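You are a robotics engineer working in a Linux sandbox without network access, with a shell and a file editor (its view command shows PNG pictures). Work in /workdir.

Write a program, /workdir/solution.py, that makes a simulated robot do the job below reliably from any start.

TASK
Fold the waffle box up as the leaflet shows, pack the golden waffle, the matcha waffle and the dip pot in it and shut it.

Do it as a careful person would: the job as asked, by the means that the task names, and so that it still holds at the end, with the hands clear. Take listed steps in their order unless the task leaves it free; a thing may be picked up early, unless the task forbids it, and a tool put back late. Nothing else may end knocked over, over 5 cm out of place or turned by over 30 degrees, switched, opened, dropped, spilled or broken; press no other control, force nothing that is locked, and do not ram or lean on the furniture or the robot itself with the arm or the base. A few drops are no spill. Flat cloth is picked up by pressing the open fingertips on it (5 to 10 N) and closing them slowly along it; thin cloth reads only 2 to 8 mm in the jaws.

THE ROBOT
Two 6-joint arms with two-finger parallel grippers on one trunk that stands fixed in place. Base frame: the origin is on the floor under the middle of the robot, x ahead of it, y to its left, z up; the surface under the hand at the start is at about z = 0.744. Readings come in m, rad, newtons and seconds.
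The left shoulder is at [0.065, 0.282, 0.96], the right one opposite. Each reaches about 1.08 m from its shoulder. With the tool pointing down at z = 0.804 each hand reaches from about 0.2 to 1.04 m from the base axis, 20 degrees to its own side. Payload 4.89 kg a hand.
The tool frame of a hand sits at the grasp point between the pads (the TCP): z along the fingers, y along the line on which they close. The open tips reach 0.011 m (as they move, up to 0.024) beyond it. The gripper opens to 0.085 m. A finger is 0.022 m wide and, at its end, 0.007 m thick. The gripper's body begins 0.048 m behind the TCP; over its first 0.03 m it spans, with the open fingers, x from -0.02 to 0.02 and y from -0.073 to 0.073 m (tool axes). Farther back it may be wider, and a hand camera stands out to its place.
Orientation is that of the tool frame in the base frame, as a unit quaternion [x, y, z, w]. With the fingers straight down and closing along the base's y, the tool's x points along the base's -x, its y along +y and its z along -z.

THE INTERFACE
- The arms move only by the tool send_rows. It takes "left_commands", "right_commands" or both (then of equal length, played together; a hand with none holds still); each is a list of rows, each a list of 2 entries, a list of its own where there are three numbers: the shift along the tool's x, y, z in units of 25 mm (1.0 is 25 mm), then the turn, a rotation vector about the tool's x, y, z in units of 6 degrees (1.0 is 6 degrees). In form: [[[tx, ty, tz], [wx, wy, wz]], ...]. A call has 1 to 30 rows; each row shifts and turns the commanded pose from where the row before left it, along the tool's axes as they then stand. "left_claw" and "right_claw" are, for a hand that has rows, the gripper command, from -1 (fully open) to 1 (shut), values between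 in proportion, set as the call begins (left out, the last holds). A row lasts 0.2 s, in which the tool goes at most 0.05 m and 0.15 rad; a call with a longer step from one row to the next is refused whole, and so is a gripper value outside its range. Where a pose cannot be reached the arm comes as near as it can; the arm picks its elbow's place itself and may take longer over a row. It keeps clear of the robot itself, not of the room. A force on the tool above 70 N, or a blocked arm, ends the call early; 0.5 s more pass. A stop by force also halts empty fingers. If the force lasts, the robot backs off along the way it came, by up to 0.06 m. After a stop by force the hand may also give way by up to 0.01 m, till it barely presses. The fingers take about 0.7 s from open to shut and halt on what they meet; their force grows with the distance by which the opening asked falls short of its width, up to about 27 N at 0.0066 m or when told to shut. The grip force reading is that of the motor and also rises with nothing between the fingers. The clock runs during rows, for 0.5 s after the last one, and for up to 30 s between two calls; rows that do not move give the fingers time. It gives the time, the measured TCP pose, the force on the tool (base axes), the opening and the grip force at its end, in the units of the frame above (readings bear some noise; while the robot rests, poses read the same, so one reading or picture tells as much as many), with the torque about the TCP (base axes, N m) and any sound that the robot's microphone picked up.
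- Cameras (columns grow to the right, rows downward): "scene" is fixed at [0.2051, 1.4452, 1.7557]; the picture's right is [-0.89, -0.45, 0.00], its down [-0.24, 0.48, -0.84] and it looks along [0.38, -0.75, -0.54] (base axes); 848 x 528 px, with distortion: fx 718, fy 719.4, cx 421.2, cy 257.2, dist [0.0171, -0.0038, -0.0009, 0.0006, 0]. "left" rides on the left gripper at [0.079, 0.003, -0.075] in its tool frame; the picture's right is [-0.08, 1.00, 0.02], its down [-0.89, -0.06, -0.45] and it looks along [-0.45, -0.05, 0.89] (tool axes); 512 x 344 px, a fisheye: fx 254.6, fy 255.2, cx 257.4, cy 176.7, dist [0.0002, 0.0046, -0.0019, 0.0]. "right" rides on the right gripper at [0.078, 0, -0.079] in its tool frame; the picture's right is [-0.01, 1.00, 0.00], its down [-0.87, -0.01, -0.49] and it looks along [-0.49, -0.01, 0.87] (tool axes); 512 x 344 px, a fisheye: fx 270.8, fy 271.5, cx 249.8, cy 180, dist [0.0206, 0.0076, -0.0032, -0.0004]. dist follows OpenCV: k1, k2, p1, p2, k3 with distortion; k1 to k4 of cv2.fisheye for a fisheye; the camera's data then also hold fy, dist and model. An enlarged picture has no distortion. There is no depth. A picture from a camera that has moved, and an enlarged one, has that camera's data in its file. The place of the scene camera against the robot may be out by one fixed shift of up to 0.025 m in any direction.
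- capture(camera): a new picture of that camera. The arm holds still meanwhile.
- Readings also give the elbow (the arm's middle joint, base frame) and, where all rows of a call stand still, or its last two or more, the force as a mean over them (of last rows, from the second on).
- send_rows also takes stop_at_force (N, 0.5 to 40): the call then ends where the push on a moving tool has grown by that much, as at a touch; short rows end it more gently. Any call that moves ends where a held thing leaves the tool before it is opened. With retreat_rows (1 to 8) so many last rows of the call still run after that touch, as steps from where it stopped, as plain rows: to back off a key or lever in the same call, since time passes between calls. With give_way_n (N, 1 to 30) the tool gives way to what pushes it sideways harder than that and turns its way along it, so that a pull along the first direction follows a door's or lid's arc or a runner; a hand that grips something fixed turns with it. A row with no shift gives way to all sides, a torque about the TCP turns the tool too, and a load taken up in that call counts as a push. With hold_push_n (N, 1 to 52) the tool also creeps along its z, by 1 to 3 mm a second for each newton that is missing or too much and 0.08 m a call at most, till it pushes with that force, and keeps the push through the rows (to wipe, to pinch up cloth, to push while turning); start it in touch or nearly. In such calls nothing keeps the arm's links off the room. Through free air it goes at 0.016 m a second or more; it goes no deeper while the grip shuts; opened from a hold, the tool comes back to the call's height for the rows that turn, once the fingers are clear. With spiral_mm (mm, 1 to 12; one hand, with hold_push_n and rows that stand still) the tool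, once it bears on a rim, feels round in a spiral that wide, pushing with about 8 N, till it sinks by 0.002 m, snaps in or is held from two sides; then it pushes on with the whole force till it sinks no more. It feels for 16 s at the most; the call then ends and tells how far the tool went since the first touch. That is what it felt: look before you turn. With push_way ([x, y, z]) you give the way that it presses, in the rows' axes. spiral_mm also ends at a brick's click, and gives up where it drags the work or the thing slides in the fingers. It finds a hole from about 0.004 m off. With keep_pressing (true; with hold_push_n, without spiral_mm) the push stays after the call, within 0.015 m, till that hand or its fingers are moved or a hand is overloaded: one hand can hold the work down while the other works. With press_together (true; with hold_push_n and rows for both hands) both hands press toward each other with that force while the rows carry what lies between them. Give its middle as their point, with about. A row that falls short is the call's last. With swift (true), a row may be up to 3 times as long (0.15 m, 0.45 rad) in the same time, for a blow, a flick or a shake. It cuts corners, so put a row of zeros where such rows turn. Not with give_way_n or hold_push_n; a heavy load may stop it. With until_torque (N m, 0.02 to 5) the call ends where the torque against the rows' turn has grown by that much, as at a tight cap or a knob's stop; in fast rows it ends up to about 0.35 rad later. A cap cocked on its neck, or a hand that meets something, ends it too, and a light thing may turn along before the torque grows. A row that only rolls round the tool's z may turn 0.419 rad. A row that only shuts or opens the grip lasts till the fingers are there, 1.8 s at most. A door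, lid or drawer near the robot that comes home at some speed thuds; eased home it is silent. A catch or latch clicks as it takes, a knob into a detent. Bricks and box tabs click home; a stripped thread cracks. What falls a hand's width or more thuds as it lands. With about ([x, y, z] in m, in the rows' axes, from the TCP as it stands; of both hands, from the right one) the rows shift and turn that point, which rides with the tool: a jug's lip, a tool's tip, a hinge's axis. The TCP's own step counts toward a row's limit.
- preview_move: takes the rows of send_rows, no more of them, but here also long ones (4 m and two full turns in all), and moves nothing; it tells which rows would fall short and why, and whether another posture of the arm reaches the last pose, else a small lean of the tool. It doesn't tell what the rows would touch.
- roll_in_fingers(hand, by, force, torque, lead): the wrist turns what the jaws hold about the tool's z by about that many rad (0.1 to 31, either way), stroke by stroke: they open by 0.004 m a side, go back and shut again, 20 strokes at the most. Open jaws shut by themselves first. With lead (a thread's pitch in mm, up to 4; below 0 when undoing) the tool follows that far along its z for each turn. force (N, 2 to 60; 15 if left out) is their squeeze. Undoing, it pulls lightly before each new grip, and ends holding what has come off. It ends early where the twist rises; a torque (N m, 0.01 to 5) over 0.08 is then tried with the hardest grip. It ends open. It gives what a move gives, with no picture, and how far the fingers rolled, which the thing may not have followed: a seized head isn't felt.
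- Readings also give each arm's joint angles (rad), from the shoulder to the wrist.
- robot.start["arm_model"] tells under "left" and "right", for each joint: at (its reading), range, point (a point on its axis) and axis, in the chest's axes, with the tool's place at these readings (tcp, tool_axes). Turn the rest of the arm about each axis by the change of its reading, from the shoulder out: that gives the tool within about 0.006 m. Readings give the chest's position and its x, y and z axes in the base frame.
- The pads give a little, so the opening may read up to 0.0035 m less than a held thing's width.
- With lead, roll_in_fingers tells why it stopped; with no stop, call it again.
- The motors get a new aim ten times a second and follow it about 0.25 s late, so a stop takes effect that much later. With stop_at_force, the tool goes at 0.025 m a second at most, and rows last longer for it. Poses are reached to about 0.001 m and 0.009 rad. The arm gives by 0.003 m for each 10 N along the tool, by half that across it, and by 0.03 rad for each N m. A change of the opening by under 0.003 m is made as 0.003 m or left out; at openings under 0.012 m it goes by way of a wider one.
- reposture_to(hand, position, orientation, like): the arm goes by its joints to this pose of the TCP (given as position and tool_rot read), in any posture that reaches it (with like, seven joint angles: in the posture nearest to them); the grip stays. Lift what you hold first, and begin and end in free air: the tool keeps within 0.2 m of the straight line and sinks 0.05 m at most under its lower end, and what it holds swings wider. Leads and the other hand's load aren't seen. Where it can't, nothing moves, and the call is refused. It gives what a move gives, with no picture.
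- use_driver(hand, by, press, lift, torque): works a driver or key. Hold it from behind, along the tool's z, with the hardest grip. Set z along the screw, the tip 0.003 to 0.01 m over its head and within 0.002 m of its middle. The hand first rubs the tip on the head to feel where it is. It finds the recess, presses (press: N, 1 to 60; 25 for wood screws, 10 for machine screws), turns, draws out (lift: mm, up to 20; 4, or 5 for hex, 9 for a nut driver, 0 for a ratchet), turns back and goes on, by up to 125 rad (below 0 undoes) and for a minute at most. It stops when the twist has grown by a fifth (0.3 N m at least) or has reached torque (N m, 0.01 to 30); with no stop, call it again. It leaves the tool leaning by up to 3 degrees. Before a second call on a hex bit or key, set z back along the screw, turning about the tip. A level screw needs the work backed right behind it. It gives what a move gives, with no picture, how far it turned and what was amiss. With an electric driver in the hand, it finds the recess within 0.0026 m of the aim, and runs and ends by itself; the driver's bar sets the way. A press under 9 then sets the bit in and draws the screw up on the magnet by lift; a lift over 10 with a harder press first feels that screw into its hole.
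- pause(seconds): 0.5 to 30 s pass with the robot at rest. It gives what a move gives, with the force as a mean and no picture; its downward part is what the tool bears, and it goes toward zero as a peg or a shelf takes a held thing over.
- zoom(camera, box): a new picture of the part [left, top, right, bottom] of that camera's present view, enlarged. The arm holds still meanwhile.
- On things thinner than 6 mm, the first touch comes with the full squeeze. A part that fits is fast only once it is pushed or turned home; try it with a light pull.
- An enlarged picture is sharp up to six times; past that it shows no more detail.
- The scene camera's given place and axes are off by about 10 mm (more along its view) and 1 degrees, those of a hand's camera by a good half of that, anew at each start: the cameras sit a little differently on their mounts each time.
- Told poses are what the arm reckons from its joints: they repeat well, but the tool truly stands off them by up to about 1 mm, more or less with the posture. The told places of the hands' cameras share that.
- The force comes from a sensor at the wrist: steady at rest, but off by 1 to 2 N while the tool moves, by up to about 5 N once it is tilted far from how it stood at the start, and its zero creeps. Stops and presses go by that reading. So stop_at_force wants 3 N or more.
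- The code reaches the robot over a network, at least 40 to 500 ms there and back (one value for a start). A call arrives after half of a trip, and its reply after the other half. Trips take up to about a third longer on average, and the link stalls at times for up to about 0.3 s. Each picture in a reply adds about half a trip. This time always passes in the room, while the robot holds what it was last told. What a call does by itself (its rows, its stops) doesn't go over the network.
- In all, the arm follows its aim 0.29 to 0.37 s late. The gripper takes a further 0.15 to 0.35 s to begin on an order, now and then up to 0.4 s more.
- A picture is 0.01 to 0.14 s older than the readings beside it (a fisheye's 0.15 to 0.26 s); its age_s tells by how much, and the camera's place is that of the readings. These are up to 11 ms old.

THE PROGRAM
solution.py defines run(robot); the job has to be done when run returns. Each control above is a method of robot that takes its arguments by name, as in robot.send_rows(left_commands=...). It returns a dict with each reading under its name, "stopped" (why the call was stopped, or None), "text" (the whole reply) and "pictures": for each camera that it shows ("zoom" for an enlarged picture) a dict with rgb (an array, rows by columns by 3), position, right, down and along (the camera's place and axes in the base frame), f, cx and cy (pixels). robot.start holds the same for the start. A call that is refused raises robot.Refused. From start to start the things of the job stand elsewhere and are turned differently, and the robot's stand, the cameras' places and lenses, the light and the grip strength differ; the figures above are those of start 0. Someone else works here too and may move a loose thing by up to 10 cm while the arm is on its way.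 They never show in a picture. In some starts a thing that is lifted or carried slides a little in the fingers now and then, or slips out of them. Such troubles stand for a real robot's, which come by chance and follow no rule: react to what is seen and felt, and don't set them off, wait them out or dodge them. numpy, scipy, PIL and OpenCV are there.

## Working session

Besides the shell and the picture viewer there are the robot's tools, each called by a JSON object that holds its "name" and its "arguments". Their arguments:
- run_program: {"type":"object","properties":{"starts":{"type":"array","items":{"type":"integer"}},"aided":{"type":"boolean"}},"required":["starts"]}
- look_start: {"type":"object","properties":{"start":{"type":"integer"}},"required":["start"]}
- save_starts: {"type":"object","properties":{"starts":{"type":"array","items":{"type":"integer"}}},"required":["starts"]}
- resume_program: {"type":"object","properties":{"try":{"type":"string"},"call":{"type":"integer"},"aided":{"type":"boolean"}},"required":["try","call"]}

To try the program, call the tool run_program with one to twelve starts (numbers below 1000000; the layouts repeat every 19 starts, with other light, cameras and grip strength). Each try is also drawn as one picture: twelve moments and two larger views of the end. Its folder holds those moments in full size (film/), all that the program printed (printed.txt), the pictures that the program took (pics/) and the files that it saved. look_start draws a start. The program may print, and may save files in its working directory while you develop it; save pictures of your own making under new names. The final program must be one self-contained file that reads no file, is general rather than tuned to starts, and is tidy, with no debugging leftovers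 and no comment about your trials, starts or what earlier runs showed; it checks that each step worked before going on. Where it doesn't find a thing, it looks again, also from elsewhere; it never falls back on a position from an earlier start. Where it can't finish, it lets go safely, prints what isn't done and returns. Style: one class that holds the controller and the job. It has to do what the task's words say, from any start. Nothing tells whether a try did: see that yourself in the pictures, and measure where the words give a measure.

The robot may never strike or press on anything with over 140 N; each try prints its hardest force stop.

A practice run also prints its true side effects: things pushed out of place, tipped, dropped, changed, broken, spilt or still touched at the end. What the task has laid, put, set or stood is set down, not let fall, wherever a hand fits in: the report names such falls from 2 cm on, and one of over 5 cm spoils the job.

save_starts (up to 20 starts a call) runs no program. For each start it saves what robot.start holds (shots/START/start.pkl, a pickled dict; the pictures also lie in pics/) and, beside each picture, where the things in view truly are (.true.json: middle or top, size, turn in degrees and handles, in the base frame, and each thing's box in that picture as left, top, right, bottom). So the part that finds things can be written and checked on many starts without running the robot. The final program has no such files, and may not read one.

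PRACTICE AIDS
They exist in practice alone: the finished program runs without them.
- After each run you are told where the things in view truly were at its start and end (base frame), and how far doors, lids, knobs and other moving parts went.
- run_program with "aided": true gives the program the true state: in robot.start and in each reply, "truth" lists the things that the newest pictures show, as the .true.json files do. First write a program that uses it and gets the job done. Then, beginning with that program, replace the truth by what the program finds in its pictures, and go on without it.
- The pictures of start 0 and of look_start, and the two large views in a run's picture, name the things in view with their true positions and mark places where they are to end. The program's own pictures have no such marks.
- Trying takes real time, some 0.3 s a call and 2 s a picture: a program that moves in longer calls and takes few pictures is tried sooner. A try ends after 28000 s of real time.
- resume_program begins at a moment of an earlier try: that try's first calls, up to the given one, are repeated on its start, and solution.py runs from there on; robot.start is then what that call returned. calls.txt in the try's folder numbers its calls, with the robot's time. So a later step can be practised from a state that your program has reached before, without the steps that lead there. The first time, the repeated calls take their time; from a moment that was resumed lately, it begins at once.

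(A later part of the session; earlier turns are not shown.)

```bash
cd /workdir && cat src/d_plan.py src/b_motion.py
```

```text
    # ------------------------------------------------------------------ sharing out the work

    @staticmethod
    def strokes(name, rows, width, rolls=(90, -90), shifts=(0,), hands=HANDS, leans=(0, -12, 12, -25, 25)):
        """The ways in which a hand can make a stroke across this panel's crease."""
        crease = level(np.r_[PANELS[name].hinge[:2], 0, heading(PANELS[name].out)])
        ways = [SimpleNamespace(hand=hand, frame=crease @ rigid(shift * Y), width=width, cost=abs(lean) / 3,
                                grip=turn(X, lean) @ turn(Z, roll) @ DOWN)
                for hand, roll, lean, shift in product(hands, rolls, leans, shifts)]
        for way in ways:
            way.poses = stroke(way, rows, width)
        return ways

    def room_for(self, shape, card, skip):
        """Room at each pose of an arm whose first balls (skip) may touch the card; 25 is plenty."""
        table, *room = self.room_blocks()
        gaps = [self.clearance(shape, room), 2 * self.clearance(shape, self.food_blocks()),
                3 * self.clearance(shape, [table], skip=6), 3 * self.clearance(shape, card, skip=skip)]
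        return np.minimum(np.min(gaps, 0), 25)

    def rank(self, ways, card):
        """The ways, the best first. A way may have partners, one of which the other hand is to take."""
        for way in ways:
            way.shape = arm_shape(way.hand, self.box @ np.array(way.poses), way.width)
            way.room = self.room_for(way.shape, card, 12).min()
            if hasattr(way, 'partners'):
                way.partner = self.rank(way.partners, card)[0]
                way.room = min(way.room, way.partner.room, 2 * arm_gaps(way.shape, way.partner.shape).min())
        return sorted(ways, key=lambda way: way.cost - way.room)

    def held_angles(self, hold):
        """The angles that change when the box is held down so: held by its lid, the tray tips up."""
        tipped = max(self.angles['floor'], self.angles['back wall'] + self.angles['lid'] - 3)
        return {'floor': min(tipped, 55), 'back wall': -3, 'lid': 0} if hold is ON_LID else {}

    def pair(self, ways, hold, folded, least):
        """The best way together with a pose in which the other hand holds the box, and their score."""
        held = self.held_angles(hold)
        stages = [self.card_blocks(**held, **dict(zip(folded, angles)))
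                  for angles in np.linspace([self.angles[name] for name in folded], list(folded.values()), 6)]
        still = [blocks[0] for blocks in zip(*stages) if (blocks[0][0] == blocks[-1][0]).all()]
        swept = [block for blocks in zip(*stages) if (blocks[0][0] != blocks[-1][0]).any() for block in blocks]
        ways = self.rank(ways, still)
        best = SimpleNamespace(score=least, room=-np.inf)
        for hand in OTHER[ways[0].hand], ways[0].hand:
            own = [way for way in ways if way.hand != hand and way.room - way.cost + 5 > best.score]
            if not own:
                continue
            present = inv(self.box) @ self.pose(hand)
            poses = np.array([present] + [rigid(spot) @ pose for spot in hold.spots for pose in HOLDS])
            tips = poses[:, :3, 3] + TIP[2] * poses[:, :3, 2]
            shape = arm_shape(hand, self.box @ poses, 0)
            room = self.room_for(shape, still + swept, 6)
            costs = norm(tips - hold.spots.mean(0), axis=1) / 30 + 4 * (1 + poses[:, 2, 2])
            costs += self.retries * np.random.default_rng(self.retries).random(len(poses)) * 9
            costs[0] = -5 if self.holder and self.holder.hand == hand and self.holder.hold is hold else np.inf
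            for way in own:
                off_line = abs(apply(inv(way.frame), tips)[:, 1]) / 4 if hold is ON_LID else 0
                total = costs + way.cost + off_line
                hopeful = np.flatnonzero(np.minimum(room, way.room) - total > best.score)
                if len(hopeful):
                    gaps = arm_gaps(SimpleNamespace(centres=shape.centres[hopeful], radii=shape.radii), way.shape)
                    gaps = np.minimum(np.minimum(gaps, room[hopeful]), way.room)
                    scores = gaps - total[hopeful] - 2 * np.maximum(10 - gaps, 0)
                    k = scores.argmax()
                    if scores[k] > best.score:
                        best = SimpleNamespace(score=scores[k], room=gaps[k], way=way,
                                               hold=poses[hopeful[k]] if hopeful[k] else None)
                        best.why = way.room, room[hopeful[k]], hopeful[k]  #dbg
        return best

    def team_up(self, ways, hold, **folded):
        """Choose a way, and hold the box down with the other hand, clear of it and of the folded card."""
        plan = self.make_room(lambda least: self.pair(ways, hold, folded, least))
        self.note('team %s room %.0f cost %.0f hold %d' % (plan.way.hand, plan.room, plan.way.cost, plan.hold is not None), *(['(%.0f %.0f %d)' % plan.why] if plan.room < 15 else []))  #dbg
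        hand = plan.way.hand
        if plan.hold is None:
            self.bear_down(OTHER[hand], hold.force)
        else:
            self.let_go()
            self.park(hand)
            self.hold_down(OTHER[hand], plan.hold, hold)
            self.find_held_box(hand)
        return plan.way

    def find_held_box(self, hand):
        """Make sure by sight that the box lies where the hands take it to be."""
        before = self.box
        self.inspect(hand)
        if abs(apply(self.box - before, PANELS['floor'].corners)).max() > 20:
            self.let_go()
            raise RuntimeError('the box has moved')

    def hold_down(self, hand, pose, hold):
        """Come down on card that the shut fingers touch in this pose, and push on it."""
        offset = vec(0, -35, 125) if hold is ON_LID else 65 * Z
        self.travel(hand, self.box @ rigid(offset) @ pose, 0)
        self.holder = SimpleNamespace(hand=hand, hold=hold, free={name: self.angles[name] for name in BACK[:2]})
        self.angles.update(self.held_angles(hold))
        self.run_path(hand, [rigid(6 * unit(offset)) @ pose], stop_at_force=7)
        outward = unit((self.aim[hand][:3, 3] - ARM_BASE * MIRROR[hand]) * (1, 1, 0)) @ self.box[:3, :3]
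        self.run_path(hand, [pose, rigid(-(1.5 + hold.force / 4) * (Z + 0.18 * outward)) @ pose], step=4)
        self.bear_down(hand, hold.force)

    def bear_down(self, hand, force):
        """Bring a hand's push to this force, straight down."""
        for _ in range(4):
            excess = self.force(hand) - force * Z
            if norm(excess) > 3 and excess[2] > -0.8 * force:
                self.nudge(hand, excess / 3.1)
        self.log('press', hand)  #dbg
        if self.force(hand)[2] < force / 2:
            raise RuntimeError(f'the {hand} hand finds nothing to press on')

    def lift_off(self, hand, height=80):
        """Ease a hand's push and raise it, as far as the room allows."""
        self.move({hand: [rigid(self.pose(hand)[:3, 3] + 3 * Z, self.aim[hand][:3, :3])]}, step=8, wait=0)
        poses = np.array([rigid(up * Z) @ self.aim[hand] for up in np.linspace(0, height, 9)])
        gaps = self.clearance(arm_shape(hand, poses, self.width(hand)), self.room_blocks()[1:])
        self.move({hand: poses[np.cumprod(gaps >= min(gaps[0], 0)) > 0][-1:]})

    def let_go(self):
        """Take away the hand that holds the box, and leave the tray standing flat."""
        if self.holder:
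            hand = self.holder.hand
            self.park(OTHER[hand])
            if self.holder.hold is ON_LID:
                self.angles.update(self.holder.free)
            self.holder = None
            self.lift_off(hand)
        if self.angles['floor'] > 4:
            self.lower_tray()

    def lower_tray(self):
        """A tray that was tipped up may stay so, balanced by the lid; push its floor down."""
        rows = [(-30, 150, 12), (-50, 52 * np.tan(np.radians(self.angles['floor'])), 12)]
        way = self.rank(self.strokes('back wall', rows, 0, rolls=(0, 180)), self.card_blocks())[0]
        self.note('tray %s room %.0f cost %.0f' % (way.hand, way.room, way.cost), self.box_error())  #dbg
        self.park(OTHER[way.hand])
        self.enter(way, rows[0])
        self.move({way.hand: [self.box @ pose for pose in stroke(way, [rows[1], (-52, 8, 12)])]}, stop_at_force=8)
        self.log('tray', way.hand)  #dbg
        self.angles['floor'] = 0
        self.sweep(way, rows[:1])
        self.inspect(way.hand)

    def awkwardness(self, place):
        """Grows as a place of the box lies far from an arm, askew to the table or near the counter."""
        reach = max(norm(apply(level(place), 60 * Y) - ARM_BASE * MIRROR[hand]) for hand in HANDS)
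        along = apply(inv(level(self.corner)) @ level(place), 65 * Y)[1]
        return reach / 15 + abs(wrap(place[3] - self.corner[3], 180)) / 10 + max(0, 720 - along) / 25

    def other_places(self):
        """Places along the table's edge that the box can be slid to, the handiest first."""
        outline = vec(*product((-0.5, 0, 0.5), (-0.5, 0.5), (0, 1)))
        things = [apply(level(food.place), outline * food.size) for food in self.foods.values()]
        things = np.concatenate(things + [apply(level(self.leaflet), np.linspace(-Y, Y, 12) * LEAFLET_WIDTH / 2)])
        card = self.card_blocks()

        def gap(place):
            return block_gaps(apply(self.box @ inv(level(place)), things), card).min()

        borne, margins = np.r_[PANELS['floor'].corners, [200 * Y]], vec(18, 18, 18, 18, 45)
        places, least = [], min(12, gap(self.place) - 2)
        for along, skew in product(range(300, 1000, 40), (-24, -12, 0, 12, 24)):
            yaw = skew + 90 - 90 * self.far
            middle = apply(level(self.corner), vec((margins - borne @ turn(Z, yaw)[0]).max(), along, 0))
            place = np.r_[middle[:2], self.place[2], self.place[3] + wrap(self.corner[3] + yaw - self.place[3])]
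            if gap(place) > 35 and min(map(gap, np.linspace(self.place, place, 9))) > least:
                places.append(place)
        return sorted(places, key=self.awkwardness)

    def make_room(self, planner):
        """The planner's best plan. If it is cramped here and less so elsewhere, slide the box there first."""
        present, goal = planner(-40).score, None
        handles = [name for name in (self.near + ' side', OTHER[self.near] + ' side') if self.angles[name] > 70]
        if handles:
            here, holder, best = self.place, self.holder, present - self.awkwardness(self.place) + 7
            self.holder = None
            for self.place in self.other_places():
                least = max(best + self.awkwardness(self.place), min(present, 18), -40)
                score = planner(least).score if least < 24 else least
                if score > least:
                    best, goal = score - self.awkwardness(self.place), self.place
            self.place, self.holder = here, holder
        if goal is not None:
            self.note('move by', goal - self.place, 'from %.0f' % present)  #dbg
            self.slide_box(handles[0], goal)
        plan = planner(-40)
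        if plan.room < 0:
            raise RuntimeError('the hands have no room for it')
        return plan

    def slide_box(self, side, goal):
        """Pinch a standing side and slide the box to another place."""
        self.let_go()
        start = self.place.copy()
        moves = [inv(self.box) @ level(place) for place in np.linspace(start, goal, 8)]
        ways = self.strokes(side, [(1, 85, 0), (1, 34 if self.packed else 28, 0)], 0, shifts=(0, -30, 30))
        for way in ways:
            way.poses += [move @ way.poses[1] for move in moves]
        way = self.rank(ways, [])[0]
        self.note('slide %s room %.0f cost %.0f' % (way.hand, way.room, way.cost))  #dbg
        if way.room < 0:
            raise RuntimeError('no hand can slide the box')
        self.park(OTHER[way.hand])
        self.find_held_box(way.hand)
        self.travel(way.hand, self.box @ way.poses[0], 40)
        self.run_path(way.hand, [way.poses[1]], stop_at_force=5)
        with self.pinching(way.hand, 40):
            self.run_path(way.hand, way.poses[2:], step=12)
        self.place += goal - start
        self.nudge(way.hand, 60 * Z)
        self.find_held_box(way.hand)

    # ------------------------------------------------------------------ moving

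    def pose(self, hand):
        rotation = Rotation.from_quat(self.reply[hand + '_tool_rot']).as_matrix()
        return rigid(1000 * np.array(self.reply[hand + '_position']), rotation)

    def width(self, hand):
        return 1000 * self.reply[hand + '_gripper_width']

    def force(self, hand):
        """The force on the tool since it was last in free air, in the box's axes."""
        return (self.reply[hand + '_ft_force'] - self.tare[hand]) @ self.box[:3, :3]

    def spot(self, hand, spot=TIP):
        """Where a spot of the tool is, in the box frame."""
        return apply(inv(self.box) @ self.pose(hand), spot)

    def move(self, paths, step=40, grip=None, wait=1, resumes=2, **options):
        """Take the hands together through their lists of poses. Returns why they stopped, if so.

        They go on after the jaws have lost touch with something, or after a jolt to the hand that holds the box.
        """
        self.grip.update(grip or {})
        tracks = {hand: [self.aim[hand]] for hand in paths}
        for goals in zip(*paths.values()):
            legs = [inv(track[-1]) @ goal for track, goal in zip(tracks.values(), goals)]
            legs = [(leg[:3, 3], Rotation.from_matrix(leg[:3, :3]).as_rotvec()) for leg in legs]
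            count = 1 + int(max(max(norm(shift) / step, norm(spin) / 0.14) for shift, spin in legs))
            for track, (shift, spin) in zip(tracks.values(), legs):
                track += [track[-1] @ rigid(shift * t, Rotation.from_rotvec(spin * t).as_matrix())
                          for t in np.arange(1, count + 1) / count]
        for track in tracks.values():
            track += track[-1:] * wait
        for first in range(0, len(track) - 1, 30):
            call = dict(options)
            for hand in tracks:
                part = tracks[hand][first:first + 31]
                rows = [inv(a) @ b for a, b in zip(part, part[1:])]
                call[hand + '_commands'] = [
                    [np.round(row[:3, 3] / 25, 7).tolist(),
                     np.round(Rotation.from_matrix(row[:3, :3]).as_rotvec(degrees=True) / 6, 7).tolist()]
                    for row in rows]
                if first == 0 and hand in (grip or {}):
                    call[hand + '_claw'] = float(np.clip(1 - 2 * grip[hand] / OPEN, -1, 1))
            try:
                self.reply = self.robot.send_rows(**call)
            except self.robot.Refused as refusal:
                return str(refusal)
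            self.clicks += self.reply['text'].partition('heard:')[2].partition('\n')[0].count('click')
            self.heard_log()  #dbg
            stopped = self.reply['stopped'] or ('out of reach' if 'short by' in self.reply['text'] else None)
            for hand in tracks:
                self.aim[hand] = self.pose(hand) if stopped else tracks[hand][first:first + 31][-1]
            if stopped:
                [self.log('stop', hand) for hand in HANDS if 'limit' in stopped]  #dbg
                self.keep_holding(paths)
                jolted = self.holder and self.holder.hand not in paths and f'({self.holder.hand} hand)' in stopped
                if not resumes or not (jolted or 'left the tool' in stopped):
                    return stopped
                done = first + np.argmin([norm(pose - self.aim[hand]) for pose in track[first:first + 31]])
                rest = {hand: track[done:] for hand, track in tracks.items()}
                return self.move(rest, step, grip, 0, resumes - 1, **options)
        return None

    def keep_holding(self, moving):
        """A stop also ends the push of the hand that holds the box down; take that up again."""
        if self.holder and self.holder.hand not in moving:
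            hand = self.holder.hand
            if self.force(hand)[2] < self.holder.hold.force / 2:
                goal, self.aim[hand] = self.aim[hand], self.pose(hand)
                self.move({hand: [goal]}, step=4)

    def run_path(self, hand, path, width=None, **options):
        """Take one hand through poses in the box frame."""
        grip = None if width is None else {hand: width}
        stopped = self.move({hand: [self.box @ pose for pose in path]}, grip=grip, **options)
        if stopped:
            raise RuntimeError(f'the {hand} arm stopped: {stopped}')

    def nudge(self, hand, shift, **options):
        """Shift a hand's aim along the box's axes."""
        self.run_path(hand, [rigid(shift) @ inv(self.box) @ self.aim[hand]], **options)

    def set_grip(self, hand, width):
        self.move({hand: [self.aim[hand]]}, grip={hand: width}, wait=2 if abs(width - self.grip[hand]) < 30 else 4)

    @contextmanager
    def pinching(self, hand, width):
        """Shut the jaws on card, and open them to this width afterward whatever happens."""
        self.set_grip(hand, 0)
        try:
            yield
        finally:
            self.set_grip(hand, width)

    def pause(self, seconds):
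        self.reply = self.robot.pause(seconds=seconds)

    def leaflet_sheet(self):
        """The pose of the leaflet's middle, with x up the sheet and z out of its face."""
        return level(self.leaflet) @ rigid(0, turn(Y, -LEAFLET_SLOPE)) @ rigid(X * LEAFLET_LENGTH / 2)

    def room_blocks(self):
        """Table, leaflet, counter and its shelf; until these are found, all as low as the leaflet."""
        if self.leaflet is None:
            return [(rigid((1300, 0, self.place[2])), vec(1000, 3000, LEAFLET_LENGTH * sin(LEAFLET_SLOPE)))]
        return [(rigid((0, 0, self.place[2] - 500)), vec(3000, 3000, 500)),
                (self.leaflet_sheet(), vec(LEAFLET_LENGTH, LEAFLET_WIDTH, 0) / 2 + 6),
                (level(self.corner) @ rigid((0, -500, 0)), vec(3000, 500, 370)),
                (level(self.corner) @ rigid((0, -500, 350)), vec(3000, 600, 28))]

    def card_blocks(self, **changes):
        """The box's panels as blocks, with these fold angles changed."""
        poses = panel_poses(self.box, {**self.angles, **changes})
        return [(poses[name] @ rigid((panel.corners.min(0) + panel.corners.max(0)) / 2),
                 np.ptp(panel.corners, axis=0) / 2 + 1.5 * Z) for name, panel in PANELS.items()]

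    def food_blocks(self):
        """The foods, but for the one that is being worked on."""
        return [(frame @ level(food.place) @ rigid(Z * food.size[2] / 2), food.size / 2)
                for frame, foods in ((np.eye(4), self.foods), (self.box, self.packed))
                for name, food in foods.items() if name != self.subject]

    def shape(self, hand):
        return arm_shape(hand, self.pose(hand), self.width(hand))

    @staticmethod
    def clearance(shape, blocks, other=None, skip=0):
        """Room to spare at each pose of an arm, not counting its first balls (skip)."""
        gaps = (block_gaps(shape.centres[:, skip:], blocks) - shape.radii[skip:]).min(1)
        if other is not None:
            gaps = np.minimum(gaps, 0.6 * arm_gaps(shape, other))
        return np.minimum(gaps, shape.spare)

    def route(self, hand, goal, width):
        """Poses on a free way to the goal, with any food kept level, and the most by which they lack clearance."""
        start, end, rest = stances(hand, np.array([self.aim[hand], goal, self.rest_pose(hand)]))
        blocks = self.room_blocks() + self.card_blocks() + self.food_blocks()
        other = self.shape(OTHER[hand])
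        random, spread = np.random.default_rng(self.retries), vec(60, 60, 40, 0.25, 0.25, 0, 30)

        def raised(stance, height):
            return np.r_[stance[:2], max(stance[2], self.place[2] + height), stance[3:]]

        def ways():
            for height in (0, 120, 180, 250, 320):
                yield start, raised(start, height), raised(end, height), end
                for aside, share in product((0, 50, 100, 150) if self.carried else (), (0.75, 0.5, 0.25)):
                    via = start + share * (end - start) + np.r_[turn(Z, self.corner[3]) @ X * aside, 0, 0, 0, 0]
                    yield start, raised(via, height), raised(end, height), end
            for _ in range(100):
                via = random.normal(random.dirichlet((1, 1, 1)) @ np.array([start, end, rest]), spread)
                heights = random.uniform(60, 280, 3)
                yield start, raised(start, heights[0]), raised(via, heights[1]), raised(end, heights[2]), end
            for _ in range(200):
                k = random.integers(1, len(best.way) - 1)
                yield *best.way[:k], raised(random.normal(best.way[k], spread / 3), 60), *best.way[k + 1:]

        best = None
        for way in ways():
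            rows = [start]
            for a, b in zip(way, way[1:]):
                steps = norm(b[:3] - a[:3]) / 38, norm(b[3:6] - a[3:6]) / 0.12, abs(b[6] - a[6]) / 7
                if max(steps) > 0:
                    rows += [*np.linspace(a, b, int(max(steps)) + 2)[1:], b]
            poses, load = stance_poses(hand, np.array(rows)), []
            if self.carried:
                held, half = self.carried.pose, np.ptp(self.carried.size[:2]) / 2
                load = [(*apply(held, vec((-half, 0, 12), (half, 0, 12))), 30, 3)]
                poses[:, :3, :3] = [turn(Z, yaw) @ held[:3, :3].T for yaw in heading((poses @ held)[:, :3, 0])]
            gaps = self.clearance(arm_shape(hand, poses, width, load), blocks, other)
            count = np.arange(len(gaps))
            wanted = np.minimum(15, np.minimum(gaps[0] + 2 * count, gaps[-1] + 2 * count[::-1]))
            lack = norm(np.maximum(wanted - gaps, 0), 8)
            if self.carried and apply(inv(level(self.corner)), poses[:, :3, 3])[:, 0].min() < 25:
                lack += 5
            if best is None or lack < best.lack:
                best = SimpleNamespace(way=way, poses=poses, lack=lack)
            if lack < 2:
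                break
        return best.poses, best.lack

    def travel(self, hand, goal, width=None):
        """Go through free air to a pose in the base frame."""
        width = self.grip[hand] if width is None else width
        if width < self.grip[hand]:
            self.set_grip(hand, width)
        poses, lack = self.route(hand, goal, width)
        self.note('travel', hand, len(poses), 'lack %.1f' % lack) if lack > 2 else 0  #dbg
        if lack > 11:
            raise RuntimeError(f'the {hand} arm has no free way')
        stopped = self.move({hand: poses}, 20 if self.carried else 40, {hand: width}, wait=2)
        if stopped:
            raise RuntimeError(f'the {hand} arm stopped: {stopped}')
        miss = self.pose(hand) - goal
        if norm(miss[:3, 3]) > 1.5 or norm(miss[:3, :3]) > 0.018:
            self.note('resync', hand, miss[:3, 3], '%.3f' % norm(miss[:3, :3]))  #dbg
            self.aim[hand] = self.pose(hand)
            self.move({hand: [goal]}, wait=2)
        self.tare[hand] = np.array(self.reply[hand + '_ft_force'])

    def rest_pose(self, hand):
        """A pose near the arm's base, swung as far from the box as the room allows."""
        base = ARM_BASE * MIRROR[hand]
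        poses = []
        for swing in range(50 if hand == 'left' or self.corner is not None else 0, -30, -10):
            rotation = turn(Z, heading(self.place[:3] - base) - swing * MIRROR[hand][1])
            poses.append(rigid(base + rotation @ vec(420, 0, REST_HEIGHT - base[2]), rotation @ DOWN))
        gaps = self.clearance(arm_shape(hand, poses, OPEN), self.room_blocks())
        return poses[np.argmax(np.minimum(gaps, 60))]

    def park(self, hand):
        goal = self.rest_pose(hand)
        if norm(self.aim[hand][:3, 3] - goal[:3, 3]) > 30:
            self.travel(hand, goal)
```

```bash
cd /workdir && awk '$1>700 && $1<1250' runs/085_start205/log.txt | cut -c1-220 | head -80
```

```text
707 view 29 left
707 box 0.67 0.67 0.68 0.67 true-est [-0.8 -0.8 -0.1] yaw -0.2 t0 
707 EAR right front ear 90 0 0 over 0
727 ear 90 l at [ 47.  -85.2  17.6] err [0.4 0.3 0.6] F [-0.6 -0.5  0.5] w0.0 RFE=91.7 RS=91.1 true-est [-0.8 -0.8 -0.1] yaw -0.2 t0
735 ear top l at [ 56.9 -42.1  17.7] err [ 0.3 -0.2  0.7] F [-2.5 -0.9  1. ] w0.0 RFE=146.2 RS=84.2 true-est [-0.8 -0.8 -0.1] yaw -0.2 t0
738 ear off l at [117.8 -63.3  43. ] err [-0.1  0.1  1. ] F [-0.6  0.  -0.6] w0.0 RFE=86 true-est [-0.8 -0.8 -0.1] yaw -0.2 t0
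741 side l at [ 99.3 -63.3  42.4] err [1.9 0.1 0.4] F [ 5.3 -1.   0.1] w0.0 RS=92 true-est [-0.8 -0.8 -0.1] yaw -0.2 t0
754 view 30 left
754 box 0.69 0.69 0.69 0.69 true-est [ 0.5 -1.6 -0.1] yaw -0.1 t0 RFE 82/86
754 CHECK right front ear RS=89.1
754 STEP break_wall ('front wall', 'wall top', 'inner wall')
754 team left room 25 cost 0 hold 0
754 press r at [-5.3 25.4  8.3] err [-4.1 -0.9 32.4] F [ 0.1 -0.8 47.2] w0.0  true-est [ 0.5 -1.6 -0.1] yaw -0.1 t0
764  sw l [117.1   8.4] F [-0.6  1. ]  H [ 0.  -0.9 47.2]  [ 0.5 -1.6 -0.1] yaw -0.1 t0
766  sw l [117.3   0.5] F [0.1 5.9]  H [-0.1 -0.9 47. ]  [ 0.5 -1.6 -0.1] yaw -0.1 t0
768  sw l [111.3  -0.8] F [8.6 0.4]  H [ 0.  -0.3 47.2]  [ 0.5 -1.6 -0.1] yaw -0.1 t0
769  sw l [111.1  -0.7] F [9.4 0.5]  H [ 0.2 -0.1 47.5]  [ 0.5 -1.6 -0.1] yaw -0.1 t0
772  sw l [83.4 30.2] F [-0.2 -0.2] FW=10.5 IW=20 WT=7.8 H [ 0.7  3.6 47.2]  [-0.1  0.5 -0.1] yaw -0.1 t0
774  sw l [13.9 89.5] F [1.2 0.2] FW=71.3 LFE=87.9 LS=88.1 RFE=87.9 RS=88 H [ 0.4  3.  47.6]  [-0.1  0.5 -0.1] yaw -0.1 t0
778  sw l [122.3  95. ] F [-0.5  0.9] FW=31.2 IW=12.1 LFE=85.4 RFE=86 WT=2 H [ 0.   2.7 47.3]  [-0.1  0.5 -0.1] yaw -0.1 t0
782 view 31 left
782 box 0.72 0.72 0.72 0.72 true-est [ 0.2 -0.9 -0.1] yaw 0.0 t0 FW 31/31 IW 10/12
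782 CHECK front wall 
782 STEP roll_front ('front wall', 'wall top', 'inner wall')
782 team left room 25 cost 8 hold 0
786 press r at [-5.3 25.7  8.1] err [-4.3 -0.1 33.1] F [-0.   2.  48.9] w0.0  true-est [ 0.2 -0.9 -0.1] yaw 0.0 t0
789 press r at [-5.3 25.7  8. ] err [-3.9  0.1 27.7] F [-0.5  1.  41.2] w0.0  true-est [ 0.2 -0.9 -0.1] yaw 0.0 t0
804  sw l [-33.   65.4] F [2.3 2.3] FW=90.5 IW=32.5 LFE=90.2 RFE=90.1 WT=46.7 H [-1.1  0.  40.9]  [ 0.2 -0.9 -0.1] yaw 0.0 t0
808  sw l [-31.9  14.9] F [-3.4 -0.7] IW=60.2 LS=90 RS=90 WT=97.5 H [-0.8  1.  41.3]  [-0.  -1.9 -0.1] yaw 0.0 t0
810  sw l [-28.8  18.2] F [-7.  -1.6] FW=88.9 IW=63.2 LFE=89.5 WT=96.6 H [-0.5  0.6 41.4]  [-0.  -1.9 -0.1] yaw 0.0 t0
812  sw l [-26.1  21.1] F [-15.   -2.5] IW=64 H [-1.5 -2.6 41.1]  [ 0.8 -3.1 -0.1] yaw 0.0 t0
814  sw l [-24.2  23.6] F [-16.2  -3.1] WT=95.7 H [-1.3 -4.8 40.8]  [ 0.6 -4.1 -0.1] yaw 0.0 t0
816  sw l [-22.   23.8] F [-21.6  -0.5] IW=65.5 WT=95 H [-2.3 -8.8 40.2]  [ 0.4 -5.1 -0.1] yaw 0.0 t0
818  sw l [-21.2  23.9] F [-23.1  -0.8] IW=66.7 WT=94.2 H [ -2.3 -10.8  39.9]  [ 0.2 -6.  -0.1] yaw 0.0 t0
819  sw l [-20.5  23.8] F [-24.   -1.1] IW=67.9 WT=93.3 H [ -2.4 -12.4  39.6]  [ 1.  -7.2 -0.1] yaw 0.0 t0
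821  sw l [-20.   23.9] F [-24.2  -0.8] IW=69.3 WT=92.3 H [ -2.7 -12.7  39.6]  [ 1.  -7.2 -0.1] yaw 0.0 t0
822  sw l [-18.1  24.3] F [-23.7  -0.7] IW=79.7 WT=85.2 H [ -2.8 -13.6  39.2]  [ 1.  -7.2 -0.1] yaw 0.0 t0
824  sw l [-16.7  24.6] F [-23.4  -1.8] IW=85.5 WT=81.4 H [ -2.3 -13.9  39.3]  [ 1.  -7.2 -0.1] yaw 0.0 t0
825  sw l [-15.7  24.5] F [-25.8   0.8] IW=90.3 WT=78.3 H [ -2.6 -14.7  39. ]  [ 0.8 -8.2 -0.1] yaw 0.0 t0
830  sw l [-17.4  13.3] F [-6.7 -2.4] IW=93.2 WT=76.5 H [ -1.8 -13.7  39.7]  [ 0.8 -8.2 -0.1] yaw 0.0 t0
832  sw l [-12.1  14.4] F [-10.9  -6.1] FW=89.7 IW=107.7 WT=69.7 H [ -2.  -13.7  39.9]  [ 0.8 -8.2 -0.1] yaw 0.0 t0
835  sw l [-9.6 14.7] F [-24.7  -1.3] IW=110.1 H [ -1.8 -16.   39.5]  [ 1.6 -9.4 -0.1] yaw 0.0 t0
836  sw l [-8.6 14.8] F [-27.4  -1.3]  H [ -2.4 -18.   39. ]  [ 1.6 -9.4 -0.1] yaw 0.0 t0
840  sw l [-8.8 12.2] F [-4.1 -4.1] IW=102 WT=78.3 H [ -1.7 -16.7  39.4]  [ 1.6 -9.4 -0.1] yaw 0.0 t0
843  sw l [-8.8 12.6] F [-23.2  -3.8]  H [ -1.5 -17.   39.7]  [ 1.6 -9.4 -0.1] yaw 0.0 t0
845  sw l [-6.1 12.9] F [-27.5  -2.2] IW=102.9 WT=77.4 H [ -1.1 -18.5  39.4]  [  2.  -12.5  -0.1] yaw 1.0 t0
847  sw l [-4.9 12.9] F [-27.4  -3.2]  H [ -1.3 -18.4  39.8]  [  2.8 -13.7  -0.1] yaw 1.0 t0
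851  sw l [-5.3 12.5] F [-2.6 -0.8] IW=101.3 WT=79.1 H [ -1.3 -16.7  39.9]  [  3.  -12.7  -0.1] yaw 1.0 t0
854  sw l [-31.8  81.5] F [ 0.7 -0.8] IW=100 H [ -0.2 -12.8  40.2]  [  2.2 -11.5  -0.1] yaw 1.0 t0
859 view 32 left
859 box 0.75 0.76 0.74 0.75 true-est [-1.1 -0.9 -0.1] yaw -0.3 t0 FW 90/90
859 CHECK front wall 
868 resync left [-0.1 -0.2  1.8] 0.006
872 >> ['heard: click, click']
872  sw l [-0.2 54.1] F [ 0.1 12.9] IW=98.2 WT=80.9 H [ -0.6 -10.3  39.9]  [-1.1 -0.9 -0.1] yaw -0.3 t0
875 STEP break_wall ('back wall', 'lid', 'flap')
875 team right room 25 cost 4 hold 1
882 resync left [-1.3  0.9 -2.2] 0.006
910 press l at [5.4 7.4 7.7] err [-4.2 -1.  20.5] F [ 2.9 -0.1 50. ] w0.0  true-est [-0.7  1.  -0.1] yaw -0.3 t0
921 view 33 right
921 box 0.49 0.49 0.53 0.49 true-est [-0.7 -0.8 -0.1] yaw -0.3 t0 
928 resync right [ 0.9 -0.4  1.2] 0.003
930 view 34 right
930 box 0.58 0.58 0.58 0.58 true-est [ 1.8 -0.7 -0.1] yaw 0.4 t0 
940  sw r [246.7   7.6] F [0.1 0.4]  H [ 2.2  0.1 50.2]  [ 1.8 -0.7 -0.1] yaw 0.4 t0
942  sw r [246.9   0.3] F [0.6 6.2]  H [ 1.5 -0.1 49.7]  [ 1.8 -0.7 -0.1] yaw 0.4 t0
944  sw r [239.5  -0.5] F [3.8 3.9]  H [ 1.7  0.3 49.9]  [ 1.8 -0.7 -0.1] yaw 0.4 t0
945  sw r [238.8  -0.3] F [9.2 4. ]  H [ 1.6 -0.  49.5]  [ 1.8 -0.7 -0.1] yaw 0.4 t0
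946  sw r [238.7  -0.4] F [10.   4.8]  H [ 1.2 -0.2 49.7]  [ 1.8 -0.7 -0.1] yaw 0.4 t0
949  sw r [215.5  31.5] F [5.1 4.9] LF=55.6 H [  2.6 -11.   48.7]  [ 1.3 -7.8 -0.1] yaw 0.4 t0
957  sw r [-75.  201.4] F [-0.7  1.6] L=8.9 H [ 2.6 -9.8 48.3]  [ 1.5 -6.8 -0.1] yaw 0.4 t0
965  sw r [251.3 135. ] F [-0.8  0.4] LF=25 H [ 1.5 -9.4 47.8]  [ 1.5 -6.8 -0.1] yaw 0.4 t0
976 view 35 right
976 box 0.63 0.61 0.61 0.63 true-est [ 1.  -0.9 -0.1] yaw -0.1 t0 BW 1/0 L 8/9
988 view 36 right
988 box 0.58 0.58 0.34 0.58 true-est [ 1.  -0.9 -0.1] yaw -0.1 t0 BW 0/0 L 10/9
988 CHECK back wall 
988 TROUBLE the back wall is not folded
988 STEP break_wall ('back wall', 'lid', 'flap')
995 resync right [-0.9  1.6 -0.6] 0.008
```

```bash
cd /workdir && awk '$1>=988' runs/085_start205/log.txt | grep -v -E 'resync|view|box 0' | cut -c1-170 | head -60; echo ======; awk '$1>=1000 && $1<1500' runs/085_start134/log.txt | grep -v -E 'resync|view|box 0| ear ' | cut -c1-170 | head -60
```

```text
988 CHECK back wall 
988 TROUBLE the back wall is not folded
988 STEP break_wall ('back wall', 'lid', 'flap')
1016 team left room 9 cost 0 hold 1 (25 13 862)
1058 press r at [17.7 39.1  9.7] err [-1.6 -3.4 31.3] F [ 2.2  0.4 47.8] w0.0  true-est [ 0.7 -1.5 -0.1] yaw -0.0 t0
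1064 EAR left back ear 270 0 0 over 0
1082 ear 90 l at [-46.5  84.5  17.4] err [ 0.  -0.9  0.4] F [ 0.7 -0.4 -1. ] w0.0 LBE=88.8 RS=88.7 true-est [-3.7 -2.2 -0.1] yaw -1.0 t0
1097 ear top l at [-60.3  38.1  17.1] err [-0.2 -0.7  0.1] F [2.2 0.9 0. ] w0.0 LBE=149.4 true-est [-3.7 -2.2 -0.1] yaw -1.0 t0
1100 ear off l at [-117.8   62.1   42.5] err [ 0.1 -1.1  0.5] F [-0.4  0.2  0.4] w0.0 LBE=89.4 true-est [-3.7 -2.2 -0.1] yaw -1.0 t0
1108 CHECK left back ear 
1108 team right room 25 cost 7 hold 1
1149 press l at [-15.6   4.    5.7] err [-4.3 -0.7 21.4] F [ 1.3 -0.5 47.4] w0.0  true-est [-3.3 -1.9 -0.1] yaw -1.0 t0
1158 EAR right back ear 90 0 12 over 0
1175 ear 90 r at [45.8 84.2 17.7] err [-0.7 -0.9  0.7] F [ 0.3 -0.7  1.7] w0.0 RBE=90.7 true-est [ 0.8 -0.6 -0.1] yaw -0.2 t0
1189 ear top r at [59.4 37.9 18.1] err [-0.5 -0.9  1.1] F [-0.3 -0.1  1.5] w0.0 RBE=152.2 true-est [ 0.8 -0.6 -0.1] yaw -0.2 t0
1192 ear off r at [117.3  62.2  43. ] err [-0.6 -1.   1. ] F [0. 0. 0.] w0.0 RBE=91.1 true-est [ 0.8 -0.6 -0.1] yaw -0.2 t0
1199 CHECK right back ear 
1199 TROUBLE the hands have no room for it
1199 STEP break_wall ('back wall', 'lid', 'flap')
1232 move by [24.4 -5.7  0.  10.8] from -17
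1232 slide left room 25 cost 0
1280 team left room 13 cost 2 hold 1 (18 13 765)
1314 press r at [18.1  4.7  9.7] err [-2.1 -1.9 31.2] F [ 1.7  1.5 48.2] w0.0 RS=89.5 true-est [ 1.9 -0.4 -0.1] yaw 0.4 t0
1322 EAR left back ear 45 0 0 over 0
1340 ear 90 l at [-46.8  87.8  17.6] err [-0.3  0.7  0.6] F [ 0.8 -0.2 -0.6] w0.0  true-est [ 0.2 -1.  -0.1] yaw 0.0 t0
1355 ear top l at [-59.1  40.   17.5] err [-0.3  0.6  0.5] F [ 2.3  0.5 -0.6] w0.0 LBE=150.2 true-est [-0.2 -1.9 -0.1] yaw 0.0 t0
1358 ear off l at [-123.7   63.3   42. ] err [-0.4 -0.   0. ] F [-0.1  0.2  0.6] w0.0 LBE=89.9 true-est [-0.2 -1.9 -0.1] yaw 0.0 t0
1366 CHECK left back ear RS=88.8
1366 team right room 25 cost 10 hold 1
1426 press l at [9.1 5.  5.7] err [-5.6  1.2 22.3] F [-1.1  0.6 49. ] w0.0  true-est [ 0.9 -0.6 -0.1] yaw 0.1 t0
1436 EAR right back ear 270 8 24 over 0
1458 ear 90 r at [46.6 84.8 17.2] err [ 0.1 -0.3  0.2] F [ 0.4 -0.7  1.2] w0.0  true-est [ 0.3 -0.4 -0.1] yaw 0.0 t0
1472 ear top r at [58.6 40.  19.1] err [-0.9  0.9  2.1] F [-3.1  2.4  4.2] w0.0 RBE=153.3 true-est [ 1.3 -0.8 -0.1] yaw 0.0 t0
1476 ear off r at [117.6  63.5  42.7] err [0.1 0.2 0.6] F [ 0.  -0.7  0.1] w0.0 RBE=91.8 true-est [ 1.3 -0.8 -0.1] yaw 0.0 t0
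1487 CHECK right back ear 
1487 TROUBLE the hands have no room for it
1487 STEP break_wall ('back wall', 'lid', 'flap')
1518 move by [ -4.4 -41.3   0.  -11.9] from -14
1518 slide left room 25 cost 0
1562 team left room 9 cost 2 hold 1 (10 13 862)
1594 press r at [18.1 39.5  9.7] err [-2.  -2.7 29.9] F [-1.2 -1.1 48.1] w0.0  true-est [ 1.8 -1.6 -0.1] yaw 0.4 t0
1602 EAR left back ear 0 0 0 over 0
1623 ear 90 l at [-46.3  80.8  17.4] err [-0.  -0.7  0.4] F [ 1.6 -0.4 -0.4] w0.0 LBE=91.9 true-est [-0.4 -1.6 -0.1] yaw 0.0 t0
1639 ear top l at [-58.5  39.2  17.3] err [-0.  -0.4  0.3] F [ 1.8  0.4 -0.1] w0.0 LBE=150 true-est [-0.4 -1.6 -0.1] yaw 0.0 t0
1642 ear off l at [-121.7   63.3   41.8] err [-0.1 -0.1 -0.2] F [1.  0.1 0.2] w0.0 LBE=89.9 true-est [-0.4 -1.6 -0.1] yaw 0.0 t0
1647 CHECK left back ear 
1647 team right room 25 cost 6 hold 1
1694 press l at [-24.6 -24.7   6.1] err [-5.7 -0.7 24.2] F [ 0.6  1.2 49.6] w0.0  true-est [-0.7 -1.3 -0.1] yaw -0.1 t0
1704 EAR right back ear 180 0 12 over 0
1723 ear 90 r at [46.2 82.  18.5] err [-0.3  0.6  1.6] F [ 1.  -1.7  1.2] w0.0  true-est [ 0.4 -1.7 -0.1] yaw 0.4 t0
1738 ear top r at [57.6 40.5 17.8] err [-0.7  0.9  0.8] F [-0.3 -0.5  2.2] w0.0 RBE=148.8 true-est [ 0.4 -1.7 -0.1] yaw 0.4 t0
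1741 ear off r at [121.3  63.2  43.4] err [-0.4 -0.2  1.4] F [ 0.5 -0.7 -0.1] w0.0 RBE=91.8 true-est [ 0.4 -1.7 -0.1] yaw 0.4 t0
1751 CHECK right back ear 
1751 TROUBLE the hands have no room for it
======
1018 team right room 25 cost 0 hold 1
1043 press l at [5.3 8.4 6.5] err [-5.2 -0.8 20.1] F [-0.8  0.8 48.5] w0.0  true-est [ 0.6 -1.9 -0.7] yaw -0.2 t0
1062  sw r [247.3   8.4] F [ 0.6 -0.2]  H [-0.3  0.6 48.4]  [-0.1  0.4 -0.7] yaw -0.4 t0
1064  sw r [247.5  -0.4] F [0.3 4.8]  H [-0.9  0.8 48.2]  [-0.1  0.4 -0.7] yaw -0.4 t0
1067  sw r [240.4  -0.7] F [8.4 2.4]  H [-0.7  0.2 47.9]  [-0.1  0.4 -0.7] yaw -0.4 t0
1068  sw r [240.2  -0.7] F [12.3  0.8]  H [-0.6 -0.3 48.1]  [-0.1  0.4 -0.7] yaw -0.4 t0
1071  sw r [216.9  33. ] F [8.  4.7] LF=49.7 H [  0.3 -11.   47.6]  [ 0.1 -5.7 -0.7] yaw -0.4 t0
1078  sw r [-74.5 201.9] F [-0.3 -1.2]  H [ 0.3 -9.6 47.9]  [ 0.1 -5.7 -0.7] yaw -0.4 t0
1087  sw r [250.7 135. ] F [-0.3 -1.1] LF=23.3 H [ 0.3 -9.4 48. ]  [-0.1 -4.7 -0.7] yaw -0.4 t0
1099 CHECK back wall 
1099 TROUBLE the back wall is not folded
1099 STEP break_wall ('back wall', 'lid', 'flap')
1130 team right room 24 cost 5 hold 1
1163 press l at [17.1  4.9  6.7] err [-2.2 -0.4 22.8] F [-1.2  0.9 48.9] w0.0  true-est [-0.8 -2.  -0.7] yaw -0.4 t0
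1210 team right room 25 cost 1 hold 1
1240 press l at [-16.7   5.1   6.5] err [-4.9 -0.2 22. ] F [ 1.4  0.2 49.5] w0.0  true-est [ 1.3 -0.3 -0.7] yaw 0.4 t0
1292 team right room 18 cost 8 hold 1
1324 press l at [0.6 8.9 8.3] err [-4.4 -0.9 20.7] F [ 0.5  0.6 49.9] w0.0  true-est [ 0.6 -0.8 -0.7] yaw 0.6 t0
1340  sw r [247.1   8.1] F [0.7 0.1]  H [ 0.3  0.4 49.8]  [-0.7 -0.5 -0.7] yaw 0.3 t0
1342  sw r [247.   -0.3] F [0.5 4.9]  H [ 0.1  0.3 49.7]  [-0.7 -0.5 -0.7] yaw 0.3 t0
1345  sw r [237.9  -0.7] F [3.  3.7]  H [ 0.4  0.3 49.7]  [-0.7 -0.5 -0.7] yaw 0.3 t0
1346  sw r [235.2  -0.7] F [6.5 3.5]  H [ 0.3  0.3 49.5]  [-0.7 -0.5 -0.7] yaw 0.3 t0
1348  sw r [234.4  -0.5] F [13.   4.5]  H [ 0.1  0.  49.4]  [-0.7 -0.5 -0.7] yaw 0.3 t0
1351  sw r [211.8  30.4] F [-0.4 -0.5] L=3.8 LF=26.5 H [ 0.5  0.4 49.8]  [-0.7 -0.5 -0.7] yaw 0.3 t0
1354  sw r [216.6  36.7] F [-0.7 -1. ] BW=2.7 H [ 0.3  0.5 50.1]  [-0.7 -0.5 -0.7] yaw 0.3 t0
1388  sw r [165.2 146.1] F [1.8 2. ] BW=33.7 LF=5.9 H [ 0.4 -0.  50. ]  [-0.7 -0.5 -0.7] yaw 0.3 t0
1393  sw r [250.9 134.7] F [ 0.3 -0.8] LF=2.5 H [ 0.5 -0.2 50. ]  [-0.7 -0.5 -0.7] yaw 0.3 t0
1410 CHECK back wall 
1410 STEP fold_up right wing
1410 team left room 24 cost 0 hold 1
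1458 press r at [-19.1 216.8   9.9] err [-4.3  0.6 19.4] F [ 1.2 -0.1 50.3] w0.0 LBE=91 L=6.3 RBE=90.2 true-est [ 0.8 20.7 55.3] yaw 0.3 t40
1483  sw l [50.9  8.7] F [0.4 0.5]  H [ 1.6  0.1 50.1]  [-0.  18.2 55.3] yaw 0.4 t40
1485  sw l [50.9 -2.5] F [-0.   0.4]  H [ 1.5 -0.  50.1]  [-0.  18.2 55.3] yaw 0.4 t40
1487  sw l [51.2 -3.5] F [1.2 3. ]  H [ 1.4  0.1 50. ]  [-0.  18.2 55.3] yaw 0.4 t40
1489  sw l [44.6 -1.2] F [9.9 3. ]  H [ 1.5 -0.1 49.5]  [-0.  18.2 55.3] yaw 0.4 t40
1491  sw l [44.5 -1.3] F [11.7  3.7]  H [ 1.3 -0.2 49.4]  [-0.  18.2 55.3] yaw 0.4 t40
1494  sw l [51.5  7.9] F [-0.6  0.2] RLW=18.6 H [ 1.3  0.  50. ]  [-0.  18.2 55.3] yaw 0.4 t40
1495  sw l [44.7 -0.8] F [0.8 0.4]  H [ 1.4 -0.  50.3]  [-0.  18.2 55.3] yaw 0.4 t40
1499  sw l [-14.9  32. ] F [3.1 2.8] RLW=117.1 H [ 1.4 -0.2 50.1]  [-0.  18.2 55.3] yaw 0.4 t40
```

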